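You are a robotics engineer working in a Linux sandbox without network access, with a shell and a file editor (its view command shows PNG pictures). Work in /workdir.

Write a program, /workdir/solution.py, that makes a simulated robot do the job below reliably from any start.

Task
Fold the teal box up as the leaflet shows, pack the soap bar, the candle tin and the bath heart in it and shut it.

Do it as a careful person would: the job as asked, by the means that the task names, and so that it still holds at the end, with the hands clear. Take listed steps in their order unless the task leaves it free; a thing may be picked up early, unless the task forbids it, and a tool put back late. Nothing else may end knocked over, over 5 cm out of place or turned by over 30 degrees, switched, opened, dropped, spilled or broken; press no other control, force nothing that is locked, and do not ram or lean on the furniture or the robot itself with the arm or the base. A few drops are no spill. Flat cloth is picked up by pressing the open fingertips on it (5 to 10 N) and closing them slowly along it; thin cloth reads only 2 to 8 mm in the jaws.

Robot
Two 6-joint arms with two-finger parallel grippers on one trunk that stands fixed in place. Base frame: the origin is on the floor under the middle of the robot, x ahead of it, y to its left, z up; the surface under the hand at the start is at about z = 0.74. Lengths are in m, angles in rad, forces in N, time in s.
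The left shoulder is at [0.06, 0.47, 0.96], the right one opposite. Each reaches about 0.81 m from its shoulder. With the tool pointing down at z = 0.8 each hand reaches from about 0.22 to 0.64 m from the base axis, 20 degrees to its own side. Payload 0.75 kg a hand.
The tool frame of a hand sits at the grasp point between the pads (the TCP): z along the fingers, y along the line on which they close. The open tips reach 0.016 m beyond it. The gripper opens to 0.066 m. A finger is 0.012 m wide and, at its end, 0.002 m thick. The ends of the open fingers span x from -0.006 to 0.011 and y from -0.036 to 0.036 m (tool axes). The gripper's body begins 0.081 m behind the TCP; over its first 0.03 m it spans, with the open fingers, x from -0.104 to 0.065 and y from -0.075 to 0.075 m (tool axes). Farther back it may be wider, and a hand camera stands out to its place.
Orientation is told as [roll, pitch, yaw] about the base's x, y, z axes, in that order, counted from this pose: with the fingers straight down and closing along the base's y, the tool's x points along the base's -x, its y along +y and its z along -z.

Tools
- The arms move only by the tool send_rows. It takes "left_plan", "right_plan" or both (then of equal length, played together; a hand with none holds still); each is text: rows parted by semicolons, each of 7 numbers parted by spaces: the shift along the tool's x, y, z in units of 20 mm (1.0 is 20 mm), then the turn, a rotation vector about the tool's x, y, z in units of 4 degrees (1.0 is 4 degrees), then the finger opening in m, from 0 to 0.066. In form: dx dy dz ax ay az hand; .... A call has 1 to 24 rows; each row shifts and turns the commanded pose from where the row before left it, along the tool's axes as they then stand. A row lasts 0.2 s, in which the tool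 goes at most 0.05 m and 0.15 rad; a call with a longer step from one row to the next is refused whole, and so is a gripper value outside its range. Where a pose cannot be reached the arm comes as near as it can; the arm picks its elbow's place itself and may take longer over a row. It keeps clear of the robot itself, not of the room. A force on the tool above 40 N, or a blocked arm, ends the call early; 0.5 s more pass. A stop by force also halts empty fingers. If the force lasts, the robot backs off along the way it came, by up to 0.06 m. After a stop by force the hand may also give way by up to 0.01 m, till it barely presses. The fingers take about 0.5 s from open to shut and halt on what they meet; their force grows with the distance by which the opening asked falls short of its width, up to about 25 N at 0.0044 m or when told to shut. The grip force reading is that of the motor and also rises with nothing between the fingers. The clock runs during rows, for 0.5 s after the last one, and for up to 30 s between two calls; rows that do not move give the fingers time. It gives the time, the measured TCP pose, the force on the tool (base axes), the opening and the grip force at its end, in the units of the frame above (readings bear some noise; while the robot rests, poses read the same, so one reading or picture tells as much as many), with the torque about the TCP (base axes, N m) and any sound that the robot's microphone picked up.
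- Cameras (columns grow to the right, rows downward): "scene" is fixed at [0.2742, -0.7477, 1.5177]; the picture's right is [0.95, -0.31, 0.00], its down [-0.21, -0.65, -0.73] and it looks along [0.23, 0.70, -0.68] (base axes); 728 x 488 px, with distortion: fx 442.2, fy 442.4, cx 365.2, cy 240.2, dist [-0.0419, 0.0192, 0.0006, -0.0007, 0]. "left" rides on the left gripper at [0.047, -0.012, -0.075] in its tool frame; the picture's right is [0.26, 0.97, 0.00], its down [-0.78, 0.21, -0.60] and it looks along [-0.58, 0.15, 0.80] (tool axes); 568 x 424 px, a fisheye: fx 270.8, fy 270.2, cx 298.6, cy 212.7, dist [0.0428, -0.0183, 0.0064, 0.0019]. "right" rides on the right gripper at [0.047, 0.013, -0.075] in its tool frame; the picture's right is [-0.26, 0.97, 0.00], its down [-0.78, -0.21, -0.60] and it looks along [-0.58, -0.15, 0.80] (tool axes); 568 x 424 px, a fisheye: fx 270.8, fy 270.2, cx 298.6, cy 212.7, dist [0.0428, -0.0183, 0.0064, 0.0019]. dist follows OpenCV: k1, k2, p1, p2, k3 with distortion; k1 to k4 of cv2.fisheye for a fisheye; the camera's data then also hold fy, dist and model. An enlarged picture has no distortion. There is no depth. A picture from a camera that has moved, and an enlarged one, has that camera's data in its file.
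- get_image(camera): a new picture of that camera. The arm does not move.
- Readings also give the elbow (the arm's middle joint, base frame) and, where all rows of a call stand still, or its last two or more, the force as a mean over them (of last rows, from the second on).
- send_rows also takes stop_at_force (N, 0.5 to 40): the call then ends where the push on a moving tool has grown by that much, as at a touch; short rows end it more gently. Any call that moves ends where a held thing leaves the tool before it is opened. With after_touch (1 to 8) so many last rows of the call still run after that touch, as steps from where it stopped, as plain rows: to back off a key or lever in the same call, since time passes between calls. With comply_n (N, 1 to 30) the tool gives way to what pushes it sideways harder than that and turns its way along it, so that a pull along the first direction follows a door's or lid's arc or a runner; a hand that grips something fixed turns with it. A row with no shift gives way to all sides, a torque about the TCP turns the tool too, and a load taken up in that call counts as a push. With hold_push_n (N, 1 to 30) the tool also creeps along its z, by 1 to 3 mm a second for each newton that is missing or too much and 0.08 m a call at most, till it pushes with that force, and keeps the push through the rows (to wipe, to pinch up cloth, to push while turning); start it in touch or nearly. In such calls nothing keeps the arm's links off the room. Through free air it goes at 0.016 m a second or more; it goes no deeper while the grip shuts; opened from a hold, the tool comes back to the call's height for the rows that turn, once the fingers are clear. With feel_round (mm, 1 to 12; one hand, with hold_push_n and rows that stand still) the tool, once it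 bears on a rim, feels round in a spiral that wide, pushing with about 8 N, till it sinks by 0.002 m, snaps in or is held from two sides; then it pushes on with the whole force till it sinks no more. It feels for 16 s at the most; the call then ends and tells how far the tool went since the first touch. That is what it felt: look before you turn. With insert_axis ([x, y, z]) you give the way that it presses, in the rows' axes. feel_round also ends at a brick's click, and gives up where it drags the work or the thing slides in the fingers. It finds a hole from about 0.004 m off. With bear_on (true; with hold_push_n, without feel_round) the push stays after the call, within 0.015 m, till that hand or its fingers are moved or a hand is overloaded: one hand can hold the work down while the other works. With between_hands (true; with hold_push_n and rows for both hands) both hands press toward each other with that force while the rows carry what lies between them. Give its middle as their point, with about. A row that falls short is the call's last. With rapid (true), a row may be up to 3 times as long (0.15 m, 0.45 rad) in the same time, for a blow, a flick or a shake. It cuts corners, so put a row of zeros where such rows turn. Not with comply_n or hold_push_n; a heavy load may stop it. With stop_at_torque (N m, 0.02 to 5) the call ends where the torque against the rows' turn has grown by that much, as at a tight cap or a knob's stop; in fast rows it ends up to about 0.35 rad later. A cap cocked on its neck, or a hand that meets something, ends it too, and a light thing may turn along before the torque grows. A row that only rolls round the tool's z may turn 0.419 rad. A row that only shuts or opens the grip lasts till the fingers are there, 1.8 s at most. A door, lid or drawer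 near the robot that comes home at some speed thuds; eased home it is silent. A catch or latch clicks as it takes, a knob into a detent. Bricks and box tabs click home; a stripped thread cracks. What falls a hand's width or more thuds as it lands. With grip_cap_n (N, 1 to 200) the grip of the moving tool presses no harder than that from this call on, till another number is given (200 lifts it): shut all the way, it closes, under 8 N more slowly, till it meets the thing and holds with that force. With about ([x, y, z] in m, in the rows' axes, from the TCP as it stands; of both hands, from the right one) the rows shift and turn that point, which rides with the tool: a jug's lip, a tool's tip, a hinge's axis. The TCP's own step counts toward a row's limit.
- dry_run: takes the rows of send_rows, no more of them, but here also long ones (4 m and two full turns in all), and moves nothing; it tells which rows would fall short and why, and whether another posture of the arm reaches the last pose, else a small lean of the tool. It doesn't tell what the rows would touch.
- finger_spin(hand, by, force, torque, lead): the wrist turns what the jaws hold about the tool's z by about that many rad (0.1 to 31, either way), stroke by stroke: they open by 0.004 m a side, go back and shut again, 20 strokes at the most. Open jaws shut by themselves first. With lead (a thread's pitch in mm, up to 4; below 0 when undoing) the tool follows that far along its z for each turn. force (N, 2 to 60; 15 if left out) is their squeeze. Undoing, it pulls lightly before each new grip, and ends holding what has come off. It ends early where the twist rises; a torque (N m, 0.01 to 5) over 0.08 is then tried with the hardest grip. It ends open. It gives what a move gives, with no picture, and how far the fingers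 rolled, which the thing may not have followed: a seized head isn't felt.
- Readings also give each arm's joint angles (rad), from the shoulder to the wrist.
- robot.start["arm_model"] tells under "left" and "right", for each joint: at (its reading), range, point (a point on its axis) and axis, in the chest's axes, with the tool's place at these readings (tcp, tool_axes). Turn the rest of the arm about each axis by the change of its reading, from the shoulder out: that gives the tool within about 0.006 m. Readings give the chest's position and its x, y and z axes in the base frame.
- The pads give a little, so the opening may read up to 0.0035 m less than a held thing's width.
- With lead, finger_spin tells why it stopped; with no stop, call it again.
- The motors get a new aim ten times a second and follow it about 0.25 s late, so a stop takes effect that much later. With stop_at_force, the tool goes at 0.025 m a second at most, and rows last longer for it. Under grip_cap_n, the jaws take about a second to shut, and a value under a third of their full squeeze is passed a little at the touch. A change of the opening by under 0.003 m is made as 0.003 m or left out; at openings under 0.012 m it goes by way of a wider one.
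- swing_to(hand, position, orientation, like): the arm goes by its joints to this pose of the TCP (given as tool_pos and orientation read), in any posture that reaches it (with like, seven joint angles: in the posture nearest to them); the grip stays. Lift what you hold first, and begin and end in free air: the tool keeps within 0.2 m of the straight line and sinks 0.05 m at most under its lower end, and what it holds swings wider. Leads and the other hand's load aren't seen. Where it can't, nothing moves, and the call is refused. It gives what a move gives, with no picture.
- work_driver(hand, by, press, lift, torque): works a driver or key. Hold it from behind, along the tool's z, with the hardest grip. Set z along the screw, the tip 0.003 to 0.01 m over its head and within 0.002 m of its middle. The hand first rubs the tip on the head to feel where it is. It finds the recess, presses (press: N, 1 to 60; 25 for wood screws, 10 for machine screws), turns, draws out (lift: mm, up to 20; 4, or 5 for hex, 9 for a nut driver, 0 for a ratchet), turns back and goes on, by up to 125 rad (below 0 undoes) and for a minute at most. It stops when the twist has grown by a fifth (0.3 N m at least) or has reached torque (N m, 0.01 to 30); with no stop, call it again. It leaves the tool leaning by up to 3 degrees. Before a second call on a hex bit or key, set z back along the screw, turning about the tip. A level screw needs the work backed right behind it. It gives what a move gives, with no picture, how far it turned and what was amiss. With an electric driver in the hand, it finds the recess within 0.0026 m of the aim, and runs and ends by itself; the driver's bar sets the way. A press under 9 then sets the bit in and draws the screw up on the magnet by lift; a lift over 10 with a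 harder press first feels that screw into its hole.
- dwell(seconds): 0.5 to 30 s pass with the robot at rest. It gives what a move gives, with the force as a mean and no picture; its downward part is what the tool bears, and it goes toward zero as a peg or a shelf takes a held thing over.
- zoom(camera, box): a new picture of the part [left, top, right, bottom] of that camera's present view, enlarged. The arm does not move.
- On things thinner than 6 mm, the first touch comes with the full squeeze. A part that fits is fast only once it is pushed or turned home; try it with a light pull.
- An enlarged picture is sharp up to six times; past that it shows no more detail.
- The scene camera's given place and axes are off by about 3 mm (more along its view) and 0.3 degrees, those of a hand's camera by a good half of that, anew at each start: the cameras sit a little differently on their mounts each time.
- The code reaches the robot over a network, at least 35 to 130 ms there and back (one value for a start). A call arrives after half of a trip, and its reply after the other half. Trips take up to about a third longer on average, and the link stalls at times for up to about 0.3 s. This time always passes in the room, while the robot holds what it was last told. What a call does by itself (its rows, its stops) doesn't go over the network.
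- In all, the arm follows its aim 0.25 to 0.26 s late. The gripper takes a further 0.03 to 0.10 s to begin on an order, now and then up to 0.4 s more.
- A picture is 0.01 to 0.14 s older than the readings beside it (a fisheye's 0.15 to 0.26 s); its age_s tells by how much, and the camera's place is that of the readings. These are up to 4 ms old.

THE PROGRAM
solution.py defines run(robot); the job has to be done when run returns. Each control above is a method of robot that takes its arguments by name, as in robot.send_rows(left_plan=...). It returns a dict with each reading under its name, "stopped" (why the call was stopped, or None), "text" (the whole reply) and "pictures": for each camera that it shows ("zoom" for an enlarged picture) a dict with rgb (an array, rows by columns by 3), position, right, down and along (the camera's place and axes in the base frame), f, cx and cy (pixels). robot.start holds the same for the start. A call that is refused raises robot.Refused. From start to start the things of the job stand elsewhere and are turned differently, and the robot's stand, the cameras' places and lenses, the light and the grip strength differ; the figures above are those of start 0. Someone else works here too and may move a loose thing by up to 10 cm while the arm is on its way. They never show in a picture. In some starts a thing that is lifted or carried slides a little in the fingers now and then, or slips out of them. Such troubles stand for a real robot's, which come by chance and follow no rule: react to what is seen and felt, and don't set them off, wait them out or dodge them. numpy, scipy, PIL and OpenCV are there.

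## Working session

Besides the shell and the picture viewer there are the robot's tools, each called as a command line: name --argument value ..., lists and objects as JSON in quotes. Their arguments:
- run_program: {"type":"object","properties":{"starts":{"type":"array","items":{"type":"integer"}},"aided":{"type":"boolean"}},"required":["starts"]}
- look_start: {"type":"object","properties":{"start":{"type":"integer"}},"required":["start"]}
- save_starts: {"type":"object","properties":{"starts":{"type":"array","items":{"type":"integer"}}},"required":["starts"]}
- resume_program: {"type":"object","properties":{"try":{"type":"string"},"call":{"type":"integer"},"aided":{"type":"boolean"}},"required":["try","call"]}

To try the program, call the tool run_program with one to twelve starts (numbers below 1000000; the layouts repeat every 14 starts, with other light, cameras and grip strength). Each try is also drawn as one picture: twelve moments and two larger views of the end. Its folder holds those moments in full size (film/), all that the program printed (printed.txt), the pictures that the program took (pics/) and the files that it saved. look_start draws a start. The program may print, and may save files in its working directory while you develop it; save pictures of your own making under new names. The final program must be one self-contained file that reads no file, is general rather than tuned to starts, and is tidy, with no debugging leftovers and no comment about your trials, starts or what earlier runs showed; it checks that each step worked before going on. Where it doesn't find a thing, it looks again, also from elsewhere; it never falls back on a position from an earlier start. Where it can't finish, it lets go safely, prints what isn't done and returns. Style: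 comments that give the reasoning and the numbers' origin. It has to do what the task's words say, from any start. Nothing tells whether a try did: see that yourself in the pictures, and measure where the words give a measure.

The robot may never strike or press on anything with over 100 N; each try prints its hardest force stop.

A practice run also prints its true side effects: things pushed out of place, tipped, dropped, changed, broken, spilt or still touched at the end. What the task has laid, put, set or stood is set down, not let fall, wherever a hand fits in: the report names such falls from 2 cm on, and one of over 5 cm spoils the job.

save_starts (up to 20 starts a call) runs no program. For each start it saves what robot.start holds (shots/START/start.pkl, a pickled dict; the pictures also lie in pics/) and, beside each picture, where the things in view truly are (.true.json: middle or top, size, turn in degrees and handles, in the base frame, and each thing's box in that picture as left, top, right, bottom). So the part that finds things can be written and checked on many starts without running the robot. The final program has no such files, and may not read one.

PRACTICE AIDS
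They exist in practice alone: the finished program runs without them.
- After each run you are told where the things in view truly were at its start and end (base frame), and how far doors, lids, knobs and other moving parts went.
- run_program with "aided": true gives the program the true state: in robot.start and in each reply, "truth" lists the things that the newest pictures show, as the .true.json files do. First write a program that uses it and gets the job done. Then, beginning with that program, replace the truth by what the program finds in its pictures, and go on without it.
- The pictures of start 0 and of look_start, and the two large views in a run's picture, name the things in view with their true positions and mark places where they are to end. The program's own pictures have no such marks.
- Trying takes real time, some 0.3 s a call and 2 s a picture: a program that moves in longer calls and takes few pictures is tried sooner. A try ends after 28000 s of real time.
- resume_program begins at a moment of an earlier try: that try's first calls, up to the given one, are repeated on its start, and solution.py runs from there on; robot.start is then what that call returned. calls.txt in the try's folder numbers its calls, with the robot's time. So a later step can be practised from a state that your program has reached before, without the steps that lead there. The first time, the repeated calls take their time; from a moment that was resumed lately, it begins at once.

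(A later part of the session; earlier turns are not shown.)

run_program --starts '[8]' --aided true

```text
start 8: the program ran to its end; ended at 3 s after 9 calls; force stops 0; side effects: none; picture: runs/002_start8/film.png
truly, at the start (base frame, m): teal box middle [0.389, 0.11, 0.741], turned 174.0 degrees; soap bar middle [0.572, 0.12, 0.752], turned -113.0 degrees; teal box inside top [0.389, 0.108, 0.743], turned 174.0 degrees; candle tin middle [0.564, -0.203, 0.753], turned 83.0 degrees; bath heart middle [0.403, 0.371, 0.751], turned -23.0 degrees; teal box front wall middle [0.402, 0.227, 0.741], turned to -0.0 degrees (shut 90.0, open 0.0); teal box wall top middle [0.405, 0.255, 0.741], turned to -0.0 degrees (shut 90.0, open 0.0); teal box right front ear middle [0.29, 0.239, 0.741], turned to -0.0 degrees (shut 90.0, open 0.0); teal box inner wall middle [0.408, 0.284, 0.741], turned to 0.0 degrees (shut 90.0, open 0.0); teal box right side middle [0.278, 0.122, 0.741], turned to 0.0 degrees (shut 90.0, open 0.0); teal box right back ear middle [0.265, 0.006, 0.741], turned to 0.0 degrees (shut 90.0, open 0.0); teal box right lid wing middle [0.263, -0.111, 0.741], turned to 0.0 degrees (shut 90.0, open 0.0); teal box back wall middle [0.377, -0.007, 0.741], turned to -0.0 degrees (shut 90.0, open 0.0); teal box left front ear middle [0.513, 0.215, 0.741], turned to -0.0 degrees (shut 90.0, open 0.0); teal box lid middle [0.365, -0.118, 0.741], turned to 0.0 degrees (shut 90.0, open 0.0); teal box left side middle [0.501, 0.098, 0.741], turned to 0.0 degrees (shut 90.0, open 0.0)
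truly, at the end (base frame, m): teal box middle [0.389, 0.11, 0.741], turned 174.0 degrees; soap bar middle [0.572, 0.12, 0.752], turned -113.0 degrees; teal box inside top [0.389, 0.108, 0.743], turned 174.0 degrees; candle tin middle [0.564, -0.203, 0.753], turned 83.0 degrees; bath heart middle [0.403, 0.371, 0.751], turned -23.0 degrees; teal box front wall middle [0.402, 0.227, 0.741], turned to -0.0 degrees (shut 90.0, open 0.0); teal box wall top middle [0.405, 0.255, 0.741], turned to -0.0 degrees (shut 90.0, open 0.0); teal box right front ear middle [0.29, 0.239, 0.741], turned to -0.0 degrees (shut 90.0, open 0.0); teal box inner wall middle [0.408, 0.284, 0.741], turned to 0.0 degrees (shut 90.0, open 0.0); teal box right back ear middle [0.265, 0.006, 0.741], turned to 0.0 degrees (shut 90.0, open 0.0); teal box right side middle [0.278, 0.122, 0.741], turned to 0.0 degrees (shut 90.0, open 0.0); teal box right lid wing middle [0.263, -0.111, 0.741], turned to 0.0 degrees (shut 90.0, open 0.0); teal box back wall middle [0.377, -0.007, 0.741], turned to -0.0 degrees (shut 90.0, open 0.0); teal box left front ear middle [0.513, 0.215, 0.741], turned to -0.0 degrees (shut 90.0, open 0.0); teal box lid middle [0.365, -0.118, 0.741], turned to 0.0 degrees (shut 90.0, open 0.0); teal box left side middle [0.501, 0.098, 0.741], turned to 0.0 degrees (shut 90.0, open 0.0)
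truly, parts that move: teal box front wall turns from 90 (shut) to 0 (open) degrees: -0 at the start, -0 to -0 on the way, -0 at the end; teal box wall top turns from 90 (shut) to 0 (open) degrees: -0 at the start, -0 to -0 on the way, -0 at the end; teal box right front ear turns from 90 (shut) to 0 (open) degrees: -0 at the start, -0 to -0 on the way, -0 at the end; teal box inner wall turns from 90 (shut) to 0 (open) degrees: 0 at the start, 0 to 0 on the way, 0 at the end; teal box right side turns from 90 (shut) to 0 (open) degrees: 0 at the start, 0 to 0 on the way, 0 at the end; teal box right back ear turns from 90 (shut) to 0 (open) degrees: 0 at the start, 0 to 0 on the way, 0 at the end; teal box right lid wing turns from 90 (shut) to 0 (open) degrees: 0 at the start, 0 to 0 on the way, 0 at the end; teal box back wall turns from 90 (shut) to 0 (open) degrees: -0 at the start, -0 to -0 on the way, -0 at the end
 {'name': 'teal box wall top', 'centre': [0.405, 0.255, 0.741], 'moves': 'turns', 'axis': [0.99, -0.11, 0.0], 'pivot': [0.404, 0.252, 0.741], 'now': -0.0, 'shut_open': [90.0, 0.0]}, {'name': 'teal box right front ear', 'centre': [0.29, 0.239, 0.741], 'handles': [[0.297, 0.261, 0.741]], 'moves': 'turns', 'axis': [0.99, -0.11, 0.0], 'pivot': [0.286, 0.21, 0.741], 'now': -0.0, 'shut_open': [90.0, 0.0]}, {'name': 'teal box inner wall', 'centre': [0.408, 0.284, 0.741], 'handles': [[0.409, 0.301, 0.741]], 'moves': 'turns', 'axis': [0.99, -0.11, 0.0], 'pivot': [0.405, 0.258, 0.741], 'now': 0.0, 'shut_open': [90.0, 0.0]}, {'name': 'teal box right side', 'centre': [0.278, 0.122, 0.741], 'moves': 'turns', 'axis': [0.11, 0.99, 0.0], 'pivot': [0.303, 0.119, 0.741], 'now': 0.0, 'shut_open': [90.0, 0.0]}, {'name': 'teal box right back ear', 'centre': [0.265, 0.006,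 0.741], 'handles': [[0.267, -0.017, 0.741]], 'moves': 'turns', 'axis': [-0.99, 0.11, 0.0], 'pivot': [0.268, 0.034, 0.741], 'now': 0.0, 'shut_open': [90.0, 0.0]}, {'name': 'teal box right lid wing', 'centre': [0.263, -0.111, 0.741], 'handles': [[0.247, -0.121, 0.741]], 'moves': 'turns', 'axis': [0.11, 0.99, 0.0], 'pivot': [0.283, -0.109, 0.741], 'now': 0.0, 'shut_open': [90.0, 0.0]}, {'name': 'teal box back wall', 'centre': [0.377, -0.007, 0.741], 'moves': 'turns', 'axis': [-0.99, 0.11, 0.0], 'pivot': [0.379, 0.019, 0.741], 'now': -0.0, 'shut_open': [90.0, 0.0]}, {'name': 'teal box left front ear', 'centre': [0.513, 0.215, 0.741], 'handles': [[0.505, 0.239, 0.741]], 'moves': 'turns', 'axis': [0.99, -0.11, 0.0], 'pivot': [0.511, 0.186, 0.741], 'now': -0.0, 'shut_open': [90.0, 0.0]}, {'name': 'teal box lid', 'centre': [0.365, -0.118, 0.741], 'moves': 'turns', 'axis': [-0.99, 0.11, 0.0], 'pivot': [0.374, -0.032, 0.741], 'now': 0.0, 'shut_open': [90.0, 0.0]}, {'name': 'teal box left side', 'centre': [0.501, 0.098, 0.741], 'moves': 'turns', 'axis': [-0.11, -0.99, 0.0], 'pivot': [0.475, 0.101, 0.741], 'now': 0.0, 'shut_open': [90.0, 0.0]}]
['Refused', '__class__', '__copy__', '__deepcopy__', '__delattr__', '__dict__', '__dir__', '__doc__', '__eq__', '__firstlineno__', '__format__', '__ge__', '__getattr__', '__getattribute__', '__getstate__', '__gt__', '__hash__', '__init__', '__init_subclass__', '__le__', '__lt__', '__module__', '__ne__', '__new__', '__reduce__', '__reduce_ex__', '__repr__', '__setattr__', '__sizeof__', '__static_attributes__', '__str__', '__subclasshook__', '__weakref__', '_answer', '_n', 'start']
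```

```bash
cd /workdir; ls -R runs | head -50; head -3 runs/002_start8/printed.txt | cut -c1-600; cat runs/002_start8/calls.txt; sed -n 10,30p runs/002_start8/printed.txt | cut -c1-300
```

```text
runs:
002_start8

runs/002_start8:
calls.txt
film
film.png
pics
printed.txt
solution.py
z0.png
z1.png
z2.png
z3.png
z4.png
z5.png
z6.png
z7.png
z8.png

runs/002_start8/film:
00_0s.png
01_0s.png
02_0s.png
03_0s.png
04_0s.png
05_0s.png
06_3s.png
07_3s.png
08_3s.png
09_3s.png
10_3s.png
11_3s.png

runs/002_start8/pics:
000_left.json
000_left.png
000_right.json
000_right.png
000_scene.json
000_scene.png
001_zoom.json
001_zoom.png
002_zoom.json
002_zoom.png
003_zoom.json
003_zoom.png
004_zoom.json
004_zoom.png
005_zoom.json
{'position': array([0.1064, 0.7242, 1.3681]), 'right': array([-0.8569, -0.5155,  0.    ]), 'down': array([-0.3241,  0.5387, -0.7776]), 'along': array([ 0.4009, -0.6663, -0.6287]), 'f': 962.4, 'cx': 605.4, 'cy': 356.7, 'age_s': 0.086, 'rgb': (485, 728, 3)}
{'position': array([0.1064, 0.7242, 1.3681]), 'right': array([-0.8569, -0.5155,  0.    ]), 'down': array([-0.3241,  0.5387, -0.7776]), 'along': array([ 0.4009, -0.6663, -0.6287]), 'f': 2621.1, 'cx': 1438.7, 'cy': 660.6, 'age_s': 0.074, 'rgb': (485, 728, 3)}
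{'position': array([0.1064, 0.7242, 1.3681]), 'right': array([-0.8569, -0.5155,  0.    ]), 'down': array([-0.3241,  0.5387, -0.7776]), 'along': array([ 0.4009, -0.6663, -0.6287]), 'f': 2619.1, 'cx': 1042.7, 'cy': 877.7, 'age_s': 0.075, 'rgb': (485, 728, 3)}
1 0.1 s zoom
2 0.4 s zoom
3 0.7 s zoom
4 1.0 s zoom
5 1.3 s zoom
6 1.6 s zoom
7 1.9 s zoom
8 2.2 s zoom
9 2.6 s zoom
3.71 times; it has an f, cx and cy of its own
[{'name': 'teal box', 'centre': [0.389, 0.11, 0.741], 'size': [0.173, 0.183, 0.003], 'yaw': 174.0, 'tilt': 0, 'foot_top_z': [0.74, 0.743]}, {'name': 'soap bar', 'centre': [0.572, 0.12, 0.752], 'size': [0.075, 0.05, 0.024], 'yaw': -113.0, 'tilt': 0, 'foot_top_z': [0.74, 0.764]}, {'name': 'teal box in
['Refused', '__class__', '__copy__', '__deepcopy__', '__delattr__', '__dict__', '__dir__', '__doc__', '__eq__', '__firstlineno__', '__format__', '__ge__', '__getattr__', '__getattribute__', '__getstate__', '__gt__', '__hash__', '__init__', '__init_subclass__', '__le__', '__lt__', '__module__', '__ne
```

```bash
cd /workdir; python3 -c "
from PIL import Image
d='runs/002_start8/'
for n,l in enumerate([[1,2,3,4],[5,6,7,8]]):
    W=Image.new('RGB',(728*2,488*2))
    for j,i in enumerate(l): W.paste(Image.open(d+f'z{i}.png'),((j%2)*728,(j//2)*488))
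    W.save(f'pics/m{n}.png')
"
```

```text
(no output)
```

View /workdir/pics/m0.png

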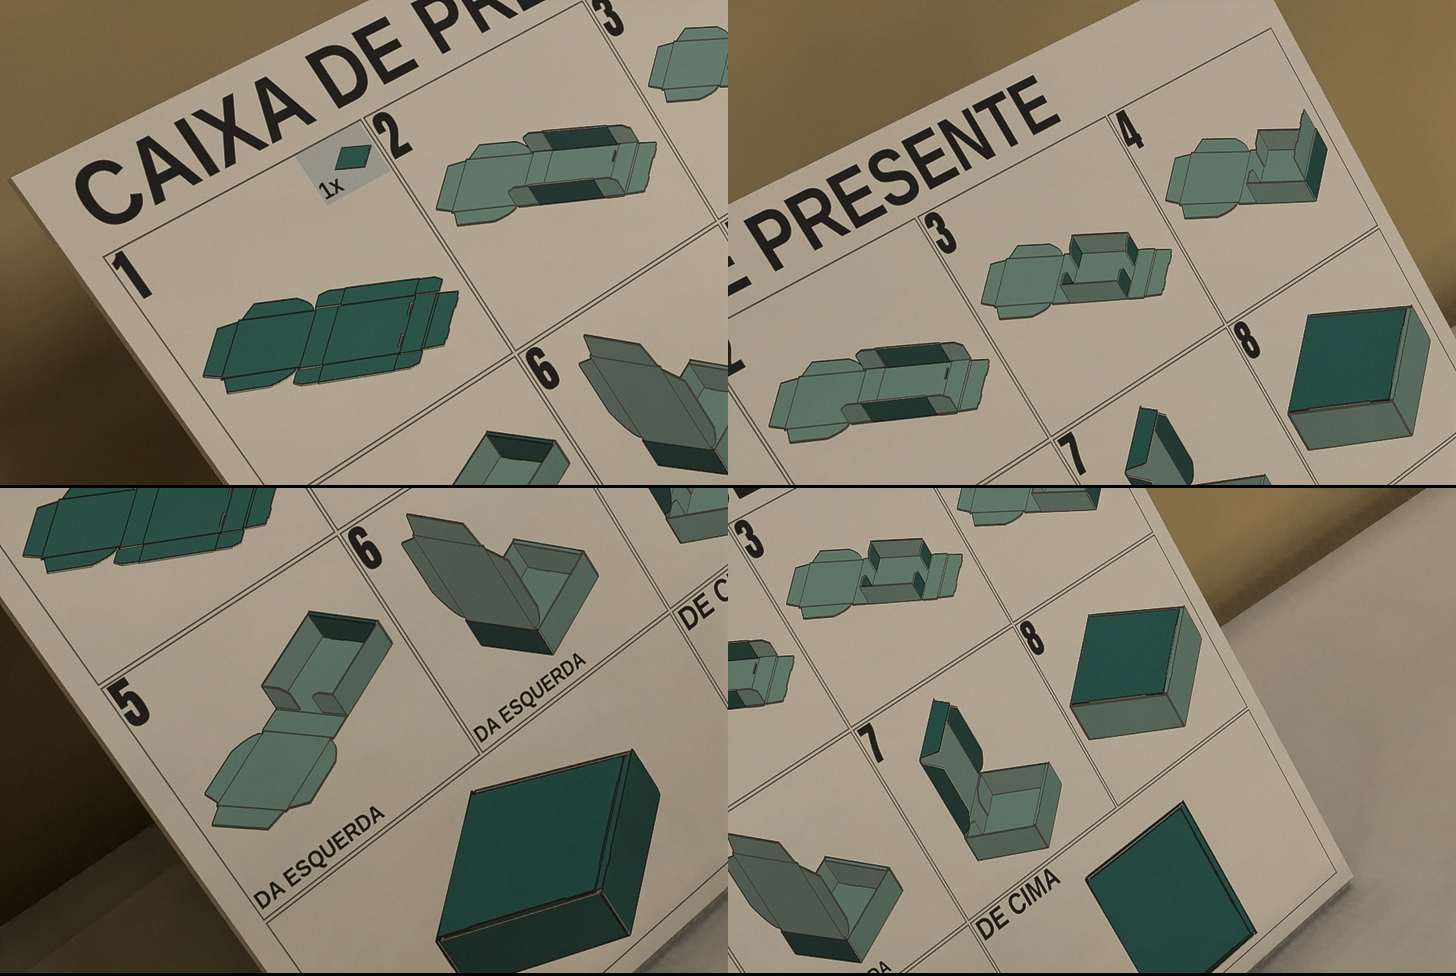

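View /workdir/pics/m1.png

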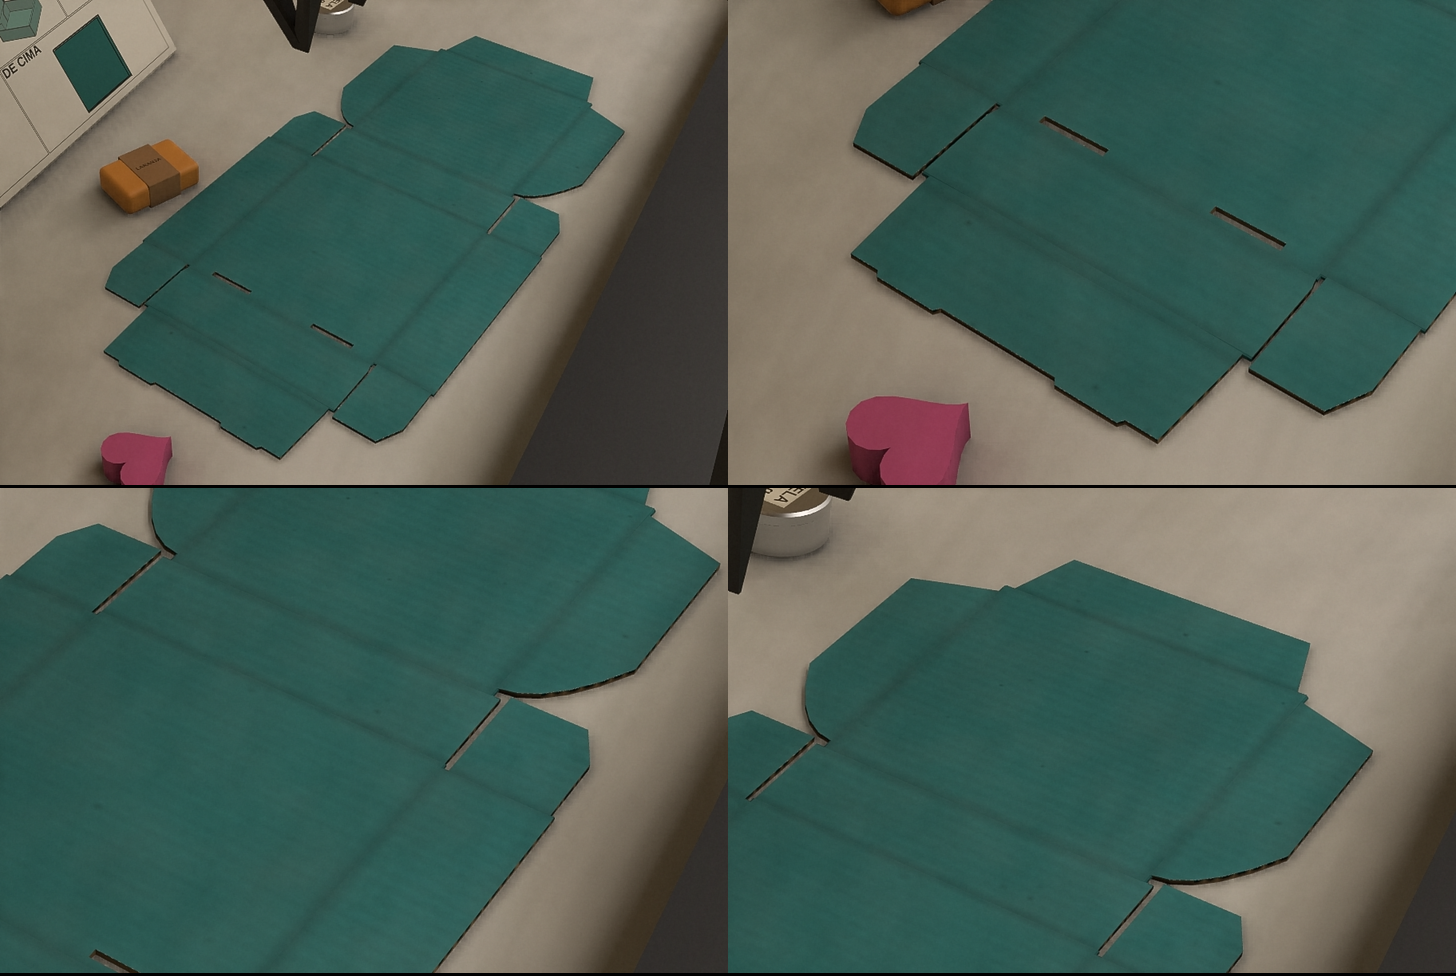

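```bash
cd /workdir; pip list 2>/dev/null | head -40; cat > solution.py <<'EOF'
import numpy as np, pickle
from PIL import Image
def run(robot):
    P=[]
    for x in range(270,580,80):
        for y in range(150,410,60):
            r=robot.zoom(camera='scene',box=[x-20,y-10,x+100,y+70])
            P.append(r['pictures']['zoom'])
    pickle.dump(P,open('z.pkl','wb'))
EOF
```

```text
(no output)
```

run_program --starts '[8]'

```text
start 8: the program ran to its end; ended at 1 s after 20 calls; force stops 0; side effects: none; picture: runs/003_start8/film.png
truly, at the start (base frame, m): teal box middle [0.389, 0.11, 0.741], turned 174.0 degrees; soap bar middle [0.572, 0.12, 0.752], turned -113.0 degrees; teal box inside top [0.389, 0.108, 0.743], turned 174.0 degrees; candle tin middle [0.564, -0.203, 0.753], turned 83.0 degrees; bath heart middle [0.403, 0.371, 0.751], turned -23.0 degrees; teal box front wall middle [0.402, 0.227, 0.741], turned to -0.0 degrees (shut 90.0, open 0.0); teal box wall top middle [0.405, 0.255, 0.741], turned to -0.0 degrees (shut 90.0, open 0.0); teal box right front ear middle [0.29, 0.239, 0.741], turned to -0.0 degrees (shut 90.0, open 0.0); teal box inner wall middle [0.408, 0.284, 0.741], turned to 0.0 degrees (shut 90.0, open 0.0); teal box right side middle [0.278, 0.122, 0.741], turned to 0.0 degrees (shut 90.0, open 0.0); teal box right back ear middle [0.265, 0.006, 0.741], turned to 0.0 degrees (shut 90.0, open 0.0); teal box right lid wing middle [0.263, -0.111, 0.741], turned to 0.0 degrees (shut 90.0, open 0.0); teal box back wall middle [0.377, -0.007, 0.741], turned to -0.0 degrees (shut 90.0, open 0.0); teal box left front ear middle [0.513, 0.215, 0.741], turned to -0.0 degrees (shut 90.0, open 0.0);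 teal box lid middle [0.365, -0.118, 0.741], turned to 0.0 degrees (shut 90.0, open 0.0); teal box left side middle [0.501, 0.098, 0.741], turned to 0.0 degrees (shut 90.0, open 0.0)
truly, at the end (base frame, m): teal box middle [0.389, 0.11, 0.741], turned 174.0 degrees; soap bar middle [0.572, 0.12, 0.752], turned -113.0 degrees; teal box inside top [0.389, 0.108, 0.743], turned 174.0 degrees; candle tin middle [0.564, -0.203, 0.753], turned 83.0 degrees; bath heart middle [0.403, 0.371, 0.751], turned -23.0 degrees; teal box front wall middle [0.402, 0.227, 0.741], turned to -0.0 degrees (shut 90.0, open 0.0); teal box wall top middle [0.405, 0.255, 0.741], turned to -0.0 degrees (shut 90.0, open 0.0); teal box right front ear middle [0.29, 0.239, 0.741], turned to -0.0 degrees (shut 90.0, open 0.0); teal box inner wall middle [0.408, 0.284, 0.741], turned to 0.0 degrees (shut 90.0, open 0.0); teal box right back ear middle [0.265, 0.006, 0.741], turned to 0.0 degrees (shut 90.0, open 0.0); teal box right side middle [0.278, 0.122, 0.741], turned to 0.0 degrees (shut 90.0, open 0.0); teal box right lid wing middle [0.263, -0.111, 0.741], turned to 0.0 degrees (shut 90.0, open 0.0); teal box back wall middle [0.377, -0.007, 0.741], turned to -0.0 degrees (shut 90.0, open 0.0); teal box left front ear middle [0.513, 0.215, 0.741], turned to -0.0 degrees (shut 90.0, open 0.0); teal box lid middle [0.365, -0.118, 0.741], turned to 0.0 degrees (shut 90.0, open 0.0); teal box left side middle [0.501, 0.098, 0.741], turned to 0.0 degrees (shut 90.0, open 0.0)
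truly, parts that move: teal box front wall turns from 90 (shut) to 0 (open) degrees: -0 at the start, -0 to -0 on the way, -0 at the end; teal box wall top turns from 90 (shut) to 0 (open) degrees: -0 at the start, -0 to -0 on the way, -0 at the end; teal box right front ear turns from 90 (shut) to 0 (open) degrees: -0 at the start, -0 to -0 on the way, -0 at the end; teal box inner wall turns from 90 (shut) to 0 (open) degrees: 0 at the start, 0 to 0 on the way, 0 at the end; teal box right side turns from 90 (shut) to 0 (open) degrees: 0 at the start, 0 to 0 on the way, 0 at the end; teal box right back ear turns from 90 (shut) to 0 (open) degrees: 0 at the start, 0 to 0 on the way, 0 at the end; teal box right lid wing turns from 90 (shut) to 0 (open) degrees: 0 at the start, 0 to 0 on the way, 0 at the end; teal box back wall turns from 90 (shut) to 0 (open) degrees: -0 at the start, -0 to -0 on the way, -0 at the end
```

```bash
cd /workdir; cat > ortho.py <<'EOF'
import pickle, numpy as np, cv2
P=pickle.load(open('runs/003_start8/z.pkl','rb'))
# box frame: u across, v along (+v to the lid)
yaw=np.radians(173.9); c=np.array([0.389,0.110])
s=0.00025
V,U=np.meshgrid(np.arange(-0.23,0.38,s),np.arange(-0.16,0.16,s))
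X=c[0]+np.cos(yaw)*U-np.sin(yaw)*V; Y=c[1]+np.sin(yaw)*U+np.cos(yaw)*V
W=np.stack([X,Y,np.full_like(X,0.743)],-1)
acc=np.zeros(X.shape+(3,),np.float32); w=np.zeros(X.shape,np.float32)
for p in P:
    d=W-p['position']; z=d@p['along']
    px=(d@p['right']/z*p['f']+p['cx']).astype(np.float32); py=(d@p['down']/z*p['f']+p['cy']).astype(np.float32)
    h,wd=p['rgb'].shape[:2]
    m=(px>1)&(px<wd-2)&(py>1)&(py<h-2)
    acc+=cv2.remap(p['rgb'],px,py,cv2.INTER_LINEAR)*m[...,None]; w+=m
im=(acc/np.maximum(w,1)[...,None]).astype(np.uint8)
cv2.imwrite('pics/ortho.png',im[...,::-1])
g=np.clip(im.astype(float)*2.0,0,255).astype(np.uint8)
for v in np.arange(-0.22,0.38,0.02):
    x=int((v+0.23)/s); cv2.line(g,(x,0),(x,20),(255,0,0),1); cv2.putText(g,'%d'%round(v*1000),(x-20,40),0,0.6,(255,0,0),2)
for u in np.arange(-0.14,0.16,0.02):
    y=int((u+0.16)/s); cv2.line(g,(0,y),(20,y),(255,0,0),1); cv2.putText(g,'%d'%round(u*1000),(22,y+5),0,0.6,(255,0,0),2)
cv2.imwrite('pics/o2.png',cv2.resize(g,None,fx=0.65,fy=0.65,interpolation=cv2.INTER_AREA)[...,::-1])
f=im.astype(float)
m=((f[...,1]-f[...,0])>18).astype(np.uint8)
cs,hh=cv2.findContours(m,cv2.RETR_LIST,cv2.CHAIN_APPROX_NONE)
for k in cs:
    if cv2.contourArea(k)>500:
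        a=cv2.approxPolyDP(k,3.0,True)[:,0]
        print([(round((q[1]*s-0.16)*1000,1),round((q[0]*s-0.23)*1000,1)) for q in a.tolist()])
EOF
python3 ortho.py
```

```text
[(29.5, -86.5), (31.0, -85.3), (66.0, -85.0), (66.8, -89.5), (30.2, -90.5)]
[(-65.0, -86.8), (-28.5, -86.0), (-27.7, -90.5), (-64.2, -91.5)]
[(-78.0, -201.5), (-63.0, -201.5), (-60.0, -204.5), (-30.0, -204.0), (-28.0, -201.0), (31.5, -200.5), (34.0, -203.5), (64.0, -203.2), (66.5, -200.2), (81.7, -200.0), (84.5, -146.5), (88.8, -146.2), (88.2, -99.2), (87.2, -96.0), (88.8, -92.0), (90.5, -93.5), (90.8, -149.8), (126.0, -149.5), (135.8, -129.8), (135.5, -92.0), (137.5, -91.5), (136.2, 84.8), (134.2, 86.3), (133.8, 124.2), (123.8, 143.5), (89.0, 143.5), (89.2, 85.8), (87.5, 85.0), (85.5, 88.5), (85.0, 139.0), (82.2, 139.8), (81.5, 145.0), (89.2, 147.8), (97.7, 153.5), (106.2, 163.0), (114.7, 176.5), (122.8, 192.8), (122.0, 288.2), (81.2, 304.5), (80.5, 310.2), (74.5, 312.0), (62.0, 353.8), (-67.0, 351.8), (-78.0, 309.8), (-83.5, 308.2), (-83.8, 302.2), (-125.5, 285.2), (-124.8, 189.8), (-116.5, 173.5), (-107.8, 160.2), (-99.2, 151.0), (-90.8, 145.5), (-82.8, 143.5), (-82.0, 138.0), (-86.3, 137.0), (-85.8, 86.3), (-87.0, 82.8), (-89.0, 83.3), (-90.5, 141.0), (-125.0, 140.5), (-135.0, 119.8), (-134.2, 83.0), (-136.2, 81.8), (-135.0, -92.5), (-133.0, -95.5), (-133.0, -132.5), (-123.0, -151.8), (-88.2, -151.5), (-88.2, -93.5), (-85.2, -94.2), (-84.8, -97.2), (-86.3, -101.2), (-86.0, -144.5), (-85.0, -147.8), (-82.2, -147.8), (-81.5, -148.8)]
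```

View /workdir/pics/o2.png

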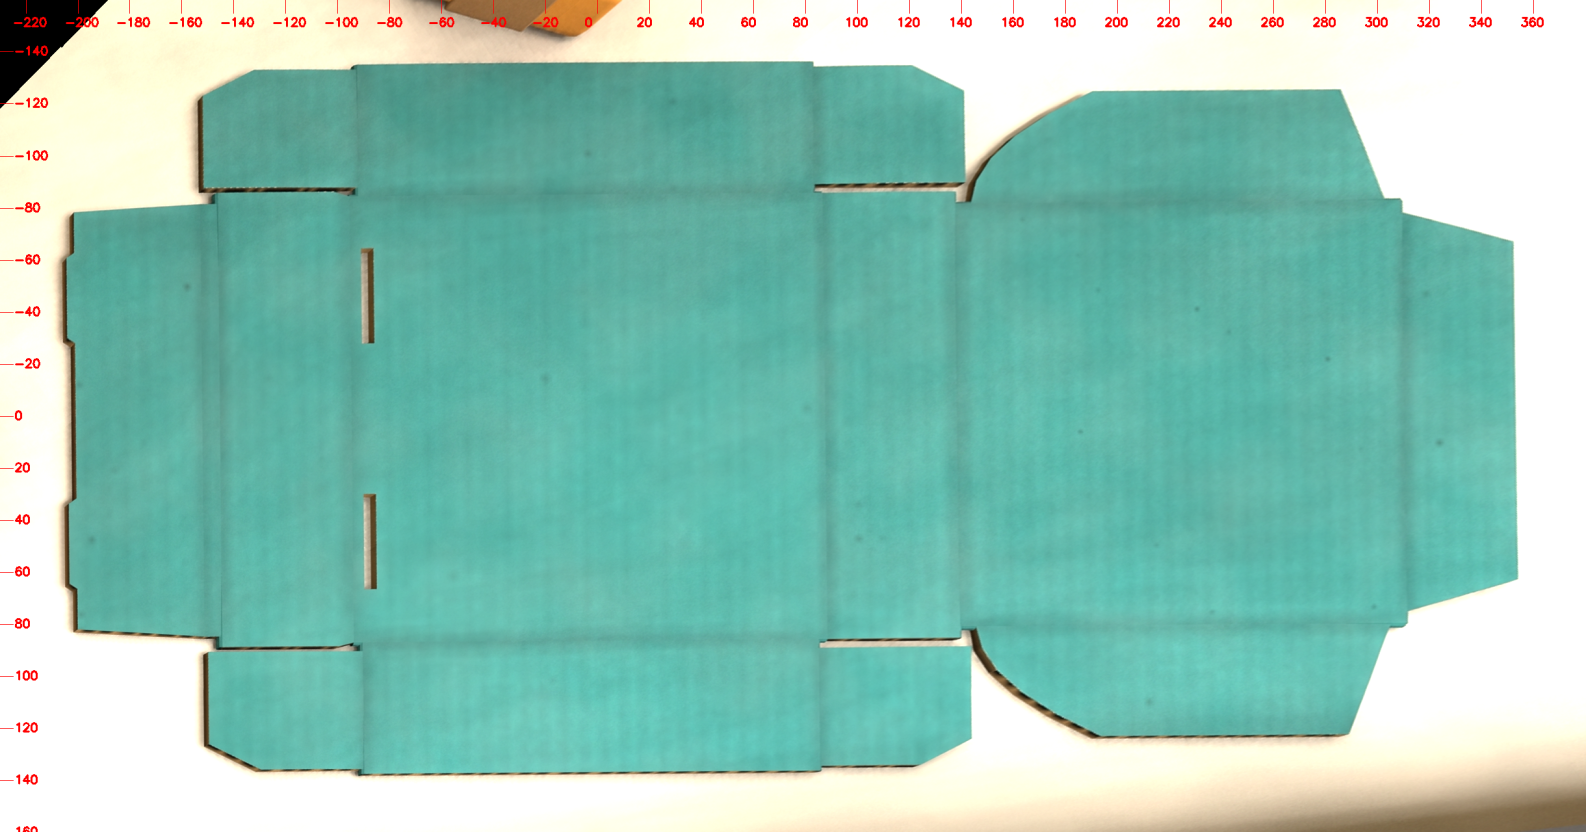

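```bash
cd /workdir; cat > hinges.py <<'EOF'
import json, numpy as np, collections
D=collections.defaultdict(list)
for i in range(14):
    T={}
    for c in ['scene','left','right']:
        for t in json.load(open(f'shots/{i}/pics/000_{c}.true.json'))['things']: T[t['name']]=t
    c=np.array(T['teal box']['centre'][:2])
    d=np.array(T['teal box lid']['centre'][:2])-np.array(T['teal box inner wall']['centre'][:2]); d/=np.linalg.norm(d)
    R=np.array([[d[1],-d[0]],d])
    print(i, round(np.degrees(np.arctan2(-d[0],d[1])),2), [k for k in T if 'teal' in k].__len__(), [ (k,T[k]) for k in T if k=='leaflet'])
    for n,t in T.items():
        if 'pivot' in t:
            D[n].append(np.r_[R@(np.array(t['pivot'][:2])-c),R@(np.array(t['centre'][:2])-c)])
for n in D: print(n,len(D[n]),np.round(np.mean(D[n],0)*1000,1))
EOF
python3 hinges.py
```

```text
0 159.99 13 []
1 -167.69 13 []
2 169.89 13 []
3 14.35 13 []
4 178.16 13 []
5 152.61 12 [('leaflet', {'name': 'leaflet', 'centre': [0.62, 0.036, 0.873], 'size': [0.42, 0.193, 0.265], 'yaw': -80.0, 'tilt': 0, 'foot_top_z': [0.74, 1.005], 'box': [302, 125, 575, 419]})]
6 176.03 13 []
7 171.31 13 []
8 173.89 13 []Traceback (most recent call last):
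  File "/workdir/hinges.py", line 8, in <module>
    d=np.array(T['teal box lid']['centre'][:2])-np.array(T['teal box inner wall']['centre'][:2]); d/=np.linalg.norm(d)
                                                         ~^^^^^^^^^^^^^^^^^^^^^^^
KeyError: 'teal box inner wall'
```

```bash
cd /workdir; sed -i "s/^    c=np.array(T\['teal box'\]/    if 'teal box inner wall' not in T or 'teal box lid' not in T: continue\n&/" hinges.py; python3 hinges.py | tail -16
```

```text
12 167.83 13 []
13 157.75 13 []
teal box right front ear 10 [ 113.   -88.3  112.2 -117.5]
teal box right side 10 [ 8.650e+01 -1.000e-01  1.121e+02  0.000e+00]
teal box front wall 12 [ 1.000e-01 -9.160e+01  1.000e-01 -1.172e+02]
teal box wall top 12 [  -0.  -142.6   -0.  -146.1]
teal box right back ear 9 [112.7  88.3 112.1 116.6]
teal box inner wall 12 [ 2.000e-01 -1.493e+02 -1.000e-01 -1.747e+02]
teal box right lid wing 10 [ 81.9 229.1 101.9 232.6]
teal box back wall 12 [2.000e-01 9.170e+01 1.000e-01 1.175e+02]
teal box lid 12 [-0.000e+00  1.426e+02 -1.000e-01  2.291e+02]
teal box left front ear 6 [-112.8  -88.3 -112.1 -117.6]
teal box left side 9 [-8.640e+01  0.000e+00 -1.123e+02 -1.000e-01]
teal box left back ear 8 [-112.6   88.3 -111.7  116.9]
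teal box left lid wing 8 [ -81.9  229.5 -101.8  232.8]
teal box lid flap 1 [ -0.7 316.   -0.6 336.6]
```

```bash
mkdir -p /workdir/src; cd /workdir; cat > src/base.py <<'EOF'
import numpy as np, pickle, cv2
from scipy.spatial.transform import Rotation as Rot
R0=np.diag([-1.,1.,-1.])
def rpy2R(o): return Rot.from_euler('xyz',o).as_matrix()@R0
def R2rpy(R): return Rot.from_matrix(R@R0).as_euler('xyz')
def expv(v): return Rot.from_rotvec(np.asarray(v,float)).as_matrix()
def logv(R): return Rot.from_matrix(R).as_rotvec()
def unit(v): v=np.asarray(v,float); return v/np.linalg.norm(v)
def pose_of(r,h): return np.array(r[h+'_tool_pos'],float), rpy2R(r[h+'_orientation'])
def rows_between(a,b,n,w):
    (p,R),(q,S)=a,b
    rv=logv(R.T@S)/n; out=[]
    for i in range(n):
        Ri=R@expv(rv*i)
        out.append(np.r_[Ri.T@(q-p)/n/0.02, np.degrees(rv)/4, w])
    return out
def fmt(rows): return '; '.join(' '.join('%.5f'%x for x in r) for r in rows)
EOF
cat src/base.py > solution.py; cat >> solution.py <<'EOF'
def run(robot):
    log=[]
    cmd={h:pose_of(robot.start,h) for h in ('left','right')}
    def go(tg,w=0.066,n=None,**k):
        if n is None:
            n=max(int(np.ceil(max(np.linalg.norm(t[0]-cmd[h][0])/0.03,np.linalg.norm(logv(cmd[h][1].T@t[1]))/0.12))) for h,t in tg.items()); n=max(n,1)
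        r=robot.send_rows(**{h+'_plan':fmt(rows_between(cmd[h],t,n,w)) for h,t in tg.items()},**k)
        cmd.update(tg); log.append((dict(cmd),r))
        s='t %.1f %s pics %s'%(r['time'],r['stopped'],list(r.get('pictures',{})))
        for h in tg:
            p,R=pose_of(r,h); s+=' | %s dp %s dr %s F %s'%(h[0],np.round((p-cmd[h][0])*1000,1),np.round(np.degrees(logv(R@cmd[h][1].T)),1),r[h+'_contact_force'])
        print(s)
        return r
    r=go(dict(cmd)); print(r['text']); print([k for k in r])
    go(dict(cmd)); go(dict(cmd))
    def P(x,y,z,r=0,p=0,yw=0): return np.array([x,y,z]),rpy2R(np.radians([r,p,yw]))
    go({'left':P(0.35,0.15,0.9),'right':P(0.35,-0.15,0.9)})
    go(dict(cmd))
    go({'left':P(0.35,0.15,0.82),'right':P(0.35,-0.15,0.82)})
    go({'left':P(0.35,0.15,0.9),'right':P(0.35,-0.15,0.9)})
    go({'left':P(0.35,0.15,0.85,0,0,-45),'right':P(0.35,-0.15,0.85,0,0,45)})
    go({'left':P(0.35,0.15,0.85,0,0,-90),'right':P(0.35,-0.15,0.85,0,0,90)})
    go({'left':P(0.35,0.15,0.85,0,-30,-90),'right':P(0.35,-0.15,0.85,0,-30,90)},w=0.03)
    r=go({'left':P(0.35,0.10,0.80,0,-45,-60),'right':P(0.35,-0.10,0.80,0,-45,60)},w=0.0)
    r=robot.dry_run(left_plan='0 0 20 0 0 0 0'); print(r['text'])
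    for h in ('left','right','scene'): log.append((None,robot.get_image(camera=h)))
    print(log[-1][1]['text'],[k for k in log[-1][1]])
    pickle.dump([(c,dict(r)) for c,r in log],open('log.pkl','wb'))
EOF
```

```text
(no output)
```

run_program --starts '[4]' --aided true

```text
start 4: the program ran to its end; ended at 15 s after 15 calls; force stops 0; side effects: none; picture: runs/004_start4/film.png
truly, at the start (base frame, m): teal box middle [0.368, -0.004, 0.741], turned 178.0 degrees; soap bar middle [0.3, 0.245, 0.752], turned 112.0 degrees; teal box inside top [0.368, -0.006, 0.743], turned 178.0 degrees; candle tin middle [0.528, -0.404, 0.753], turned 135.0 degrees; bath heart middle [0.546, 0.358, 0.751], turned 119.0 degrees; teal box back wall middle [0.364, -0.121, 0.741], turned to -0.0 degrees (shut 90.0, open 0.0); teal box right back ear middle [0.252, -0.117, 0.741], turned to 0.0 degrees (shut 90.0, open 0.0); teal box right side middle [0.256, 0.0, 0.741], turned to 0.0 degrees (shut 90.0, open 0.0); teal box left back ear middle [0.476, -0.124, 0.741], turned to 0.0 degrees (shut 90.0, open 0.0); teal box lid middle [0.361, -0.233, 0.741], turned to 0.0 degrees (shut 90.0, open 0.0); teal box left side middle [0.48, -0.008, 0.741], turned to 0.0 degrees (shut 90.0, open 0.0); teal box right lid wing middle [0.259, -0.233, 0.741], turned to 0.0 degrees (shut 90.0, open 0.0); teal box inner wall middle [0.374, 0.171, 0.741], turned to 0.0 degrees (shut 90.0, open 0.0); teal box wall top middle [0.373, 0.142, 0.741], turned to -0.0 degrees (shut 90.0, open 0.0); teal box right front ear middle [0.26, 0.117, 0.741], turned to -0.0 degrees (shut 90.0, open 0.0); teal box front wall middle [0.372, 0.113, 0.741], turned to -0.0 degrees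 (shut 90.0, open 0.0)
truly, at the end (base frame, m): teal box middle [0.368, -0.004, 0.741], turned 178.0 degrees; soap bar middle [0.3, 0.245, 0.752], turned 112.0 degrees; teal box inside top [0.368, -0.006, 0.743], turned 178.0 degrees; candle tin middle [0.528, -0.404, 0.753], turned 135.0 degrees; bath heart middle [0.546, 0.358, 0.751], turned 119.0 degrees; teal box front wall middle [0.372, 0.113, 0.741], turned to -0.0 degrees (shut 90.0, open 0.0); teal box back wall middle [0.364, -0.121, 0.741], turned to -0.0 degrees (shut 90.0, open 0.0); teal box wall top middle [0.373, 0.142, 0.741], turned to -0.0 degrees (shut 90.0, open 0.0); teal box inner wall middle [0.374, 0.171, 0.741], turned to 0.0 degrees (shut 90.0, open 0.0); teal box right back ear middle [0.252, -0.117, 0.741], turned to 0.0 degrees (shut 90.0, open 0.0); teal box right front ear middle [0.26, 0.117, 0.741], turned to -0.0 degrees (shut 90.0, open 0.0); teal box left front ear middle [0.484, 0.11, 0.741], turned to -0.0 degrees (shut 90.0, open 0.0); teal box left back ear middle [0.476, -0.124, 0.741], turned to 0.0 degrees (shut 90.0, open 0.0); teal box lid middle [0.361, -0.233, 0.741], turned to 0.0 degrees (shut 90.0, open 0.0); teal box right side middle [0.256, 0.0, 0.741], turned to 0.0 degrees (shut 90.0, open 0.0); teal box left side middle [0.48, -0.008, 0.741], turned to 0.0 degrees (shut 90.0, open 0.0)
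truly, parts that move: teal box back wall turns from 90 (shut) to 0 (open) degrees: -0 at the start, -0 to -0 on the way, -0 at the end; teal box right back ear turns from 90 (shut) to 0 (open) degrees: 0 at the start, 0 to 0 on the way, 0 at the end; teal box right side turns from 90 (shut) to 0 (open) degrees: 0 at the start, 0 to 0 on the way, 0 at the end; teal box left back ear turns from 90 (shut) to 0 (open) degrees: 0 at the start, 0 to 0 on the way, 0 at the end; teal box lid turns from 90 (shut) to 0 (open) degrees: 0 at the start, 0 to 0 on the way, 0 at the end; teal box left side turns from 90 (shut) to 0 (open) degrees: 0 at the start, 0 to 0 on the way, 0 at the end; teal box right lid wing turns from 90 (shut) to 0 (open) degrees: 0 at the start, 0 to 0 on the way, 0 at the end; teal box inner wall turns from 90 (shut) to 0 (open) degrees: 0 at the start, 0 to 0 on the way, 0 at the end
 0.003, 1.656, 0.929]
right_elbow: [0.1661, -0.3259, 1.208]
left joints allow a turn about the tool's z of: [3.84, -2.094]
right joints allow a turn about the tool's z of: [2.094, -3.84]
chest position: [-0.0001, 0.0, 0.9599]
chest axes: [[1.0, 0.0, 0.0], [0.0, 1.0, 0.0], [0.0, 0.0, 1.0]]
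['stopped', 'text', 'time', 'left_tool_pos', 'left_orientation', 'left_contact_force', 'left_mean force', 'left_ft_torque', 'left_gripper_width', 'left_gripper_force', 'left_joint angles', 'left_elbow', 'right_tool_pos', 'right_orientation', 'right_contact_force', 'right_mean force', 'right_ft_torque', 'right_gripper_width', 'right_gripper_force', 'right_joint angles', 'right_elbow', "left joints allow a turn about the tool's z of", "right joints allow a turn about the tool's z of", 'chest position', 'chest axes', 'truth', 'pictures']
t 1.6 None pics [] | l dp [ 0.2 -0.3  0. ] dr [-0.1 -0.1  0. ] F [0.7, -0.5, 0.5] | r dp [-0.3  0.5  0.1] dr [ 0.2  0.1 -0. ] F [1.0, 1.4, 1.7]
t 2.4 None pics [] | l dp [ 0.2 -0.3  0. ] dr [-0.1 -0.1  0. ] F [0.9, -1.0, 2.0] | r dp [-0.3  0.5  0.1] dr [ 0.2  0.1 -0. ] F [0.8, 1.5, 0.8]
t 4.2 None pics [] | l dp [-0.2 -2.9  5.5] dr [-0.4 -0.4  0.1] F [0.4, -1.4, 1.1] | r dp [-1.6  3.1 -1.6] dr [-0.2  0.5 -0.1] F [1.8, 3.2, -0.6]
t 5.0 None pics [] | l dp [ 0.  -3.1  5. ] dr [-0.4 -0.4  0.1] F [-0.7, 0.2, 1.7] | r dp [-1.9  2.5 -2. ] dr [-0.3  0.6 -0.2] F [1.2, 2.5, -0.1]
t 6.2 None pics [] | l dp [-0.2 -2.2  5.2] dr [-0.4 -0.4  0.1] F [-0.4, -1.4, 1.2] | r dp [-0.5  3.8  7.8] dr [ 0.7 -0.3 -0.1] F [-0.4, 0.8, 1.5]
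t 7.4 None pics [] | l dp [ -4.5   2.1 -11.2] dr [1.1 1.  0.1] F [-0.3, 0.0, -1.5] | r dp [ -3.   -1.2 -10.8] dr [-0.7  1.   0. ] F [-0.1, -0.3, -1.4]
t 9.7 None pics [] | l dp [ 1.5 -2.9  4.8] dr [-0.4 -0.6  0.7] F [0.7, -0.1, 1.3] | r dp [2.2 4.2 7.2] dr [ 0.8 -0.6 -0.6] F [0.7, 0.7, 1.1]
t 11.7 None pics [] | l dp [ 0.6 -2.7  3.5] dr [-0.3 -0.3  0.3] F [-1.2, 1.4, 0.6] | r dp [0.6 1.5 4.9] dr [ 0.3 -0.3 -0.5] F [0.1, -0.8, 1.2]
t 13.3 None pics [] | l dp [ 0.  -2.6 -3.6] dr [ 0.4  0.3 -0.6] F [3.2, -2.1, -0.9] | r dp [-1.6  2.3 -2.3] dr [-0.4  0.5  0.6] F [2.5, 2.1, -1.1]
t 15.0 None pics [] | l dp [ 5.1 -1.5  6.9] dr [-0.2 -0.4 -0.2] F [0.8, -0.1, 1.1] | r dp [1.9 2.7 8.1] dr [ 0.4 -0.5  0.6] F [1.1, 0.9, 2.1]
left hand would fall short: row 1 (row 1: joint 2 at its end (1 is at the shoulder); short by 0.167 m and 0.0 rad; no clear posture reaches the last pose from here)
taken ['stopped', 'text', 'taken', 'truth', 'pictures']
```

```bash
cd /workdir; d=$(ls -d runs/* | tail -1); cat $d/printed.txt | cut -c1-400; ls $d/pics | tr '\n' ' '
```

```text
t 0.8 None pics [] | l dp [ 0.2 -0.3  0. ] dr [-0.1 -0.1  0. ] F [1.3, -0.5, 1.2] | r dp [-0.3  0.5  0.1] dr [ 0.2  0.1 -0. ] F [1.0, 1.1, 0.6]
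time: 0.8
left_tool_pos: [0.3174, 0.1576, 1.0683]
left_orientation: [0.016, 0.014, -0.004]
left_contact_force: [1.3, -0.5, 1.2]
left_mean force: [0.74, -1.03, 0.69]
left_ft_torque: [0.06, 0.05, 0.02]
left_gripper_width: 0.0659
left_gripper_force: 0.2
left_joint angles: [0.881, 0.173, 0.0, 1.325, 0.002, 1.669, 0.878]
left_elbow: [0.1301, 0.3851, 1.2451]
right_tool_pos: [0.3406, -0.0879, 1.0272]
right_orientation: [-0.016, 0.016, 0.007]
right_contact_force: [1.0, 1.1, 0.6]
right_mean force: [0.9, 0.75, 0.4]
right_ft_torque: [-0.04, 0.02, 0.01]
right_gripper_width: 0.0659
right_gripper_force: 0.1
right_joint angles: [0.937, 0.431, 0.0, 1.077, 0.003, 1.656, 0.929]
right_elbow: [0.1661, -0.3259, 1.208]
left joints allow a turn about the tool's z of: [3.84, -2.094]
right joints allow a turn about the tool's z of: [2.094, -3.84]
chest position: [-0.0001, 0.0, 0.9599]
chest axes: [[1.0, 0.0, 0.0], [0.0, 1.0, 0.0], [0.0, 0.0, 1.0]]
['stopped', 'text', 'time', 'left_tool_pos', 'left_orientation', 'left_contact_force', 'left_mean force', 'left_ft_torque', 'left_gripper_width', 'left_gripper_force', 'left_joint angles', 'left_elbow', 'right_tool_pos', 'right_orientation', 'right_contact_force', 'right_mean force', 'right_ft_torque', 'right_gripper_width', 'right_gripper_force', 'right_joint angles', 'right_elbow', "left joints 
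t 1.6 None pics [] | l dp [ 0.2 -0.3  0. ] dr [-0.1 -0.1  0. ] F [0.7, -0.5, 0.5] | r dp [-0.3  0.5  0.1] dr [ 0.2  0.1 -0. ] F [1.0, 1.4, 1.7]
t 2.4 None pics [] | l dp [ 0.2 -0.3  0. ] dr [-0.1 -0.1  0. ] F [0.9, -1.0, 2.0] | r dp [-0.3  0.5  0.1] dr [ 0.2  0.1 -0. ] F [0.8, 1.5, 0.8]
t 4.2 None pics [] | l dp [-0.2 -2.9  5.5] dr [-0.4 -0.4  0.1] F [0.4, -1.4, 1.1] | r dp [-1.6  3.1 -1.6] dr [-0.2  0.5 -0.1] F [1.8, 3.2, -0.6]
t 5.0 None pics [] | l dp [ 0.  -3.1  5. ] dr [-0.4 -0.4  0.1] F [-0.7, 0.2, 1.7] | r dp [-1.9  2.5 -2. ] dr [-0.3  0.6 -0.2] F [1.2, 2.5, -0.1]
t 6.2 None pics [] | l dp [-0.2 -2.2  5.2] dr [-0.4 -0.4  0.1] F [-0.4, -1.4, 1.2] | r dp [-0.5  3.8  7.8] dr [ 0.7 -0.3 -0.1] F [-0.4, 0.8, 1.5]
t 7.4 None pics [] | l dp [ -4.5   2.1 -11.2] dr [1.1 1.  0.1] F [-0.3, 0.0, -1.5] | r dp [ -3.   -1.2 -10.8] dr [-0.7  1.   0. ] F [-0.1, -0.3, -1.4]
t 9.7 None pics [] | l dp [ 1.5 -2.9  4.8] dr [-0.4 -0.6  0.7] F [0.7, -0.1, 1.3] | r dp [2.2 4.2 7.2] dr [ 0.8 -0.6 -0.6] F [0.7, 0.7, 1.1]
t 11.7 None pics [] | l dp [ 0.6 -2.7  3.5] dr [-0.3 -0.3  0.3] F [-1.2, 1.4, 0.6] | r dp [0.6 1.5 4.9] dr [ 0.3 -0.3 -0.5] F [0.1, -0.8, 1.2]
t 13.3 None pics [] | l dp [ 0.  -2.6 -3.6] dr [ 0.4  0.3 -0.6] F [3.2, -2.1, -0.9] | r dp [-1.6  2.3 -2.3] dr [-0.4  0.5  0.6] F [2.5, 2.1, -1.1]
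t 15.0 None pics [] | l dp [ 5.1 -1.5  6.9] dr [-0.2 -0.4 -0.2] F [0.8, -0.1, 1.1] | r dp [1.9 2.7 8.1] dr [ 0.4 -0.5  0.6] F [1.1, 0.9, 2.1]
left hand would fall short: row 1 (row 1: joint 2 at its end (1 is at the shoulder); short by 0.167 m and 0.0 rad; no clear posture reaches the last pose from here)
taken ['stopped', 'text', 'taken', 'truth', 'pictures']
000_left.json 000_left.png 000_right.json 000_right.png 000_scene.json 000_scene.png 015_left.json 015_left.png 016_right.json 016_right.png 017_scene.json 017_scene.png 
```

```bash
cd /workdir; python3 -c "
from PIL import Image
d='runs/004_start4/pics/'
W=Image.new('RGB',(568*2,424+488))
W.paste(Image.open(d+'015_left.png'),(0,0));W.paste(Image.open(d+'016_right.png'),(568,0));W.paste(Image.open(d+'017_scene.png'),(0,424))
W.save('pics/m0.png')
print(Image.open('runs/004_start4/film.png').size, Image.open('runs/004_start4/film/11_15s.png').size)
"; ls runs/004_start4/film
```

```text
(1280, 1000) (640, 400)
00_0s.png
01_0s.png
02_5s.png
03_5s.png
04_5s.png
05_12s.png
06_12s.png
07_15s.png
08_15s.png
09_15s.png
10_15s.png
11_15s.png
```

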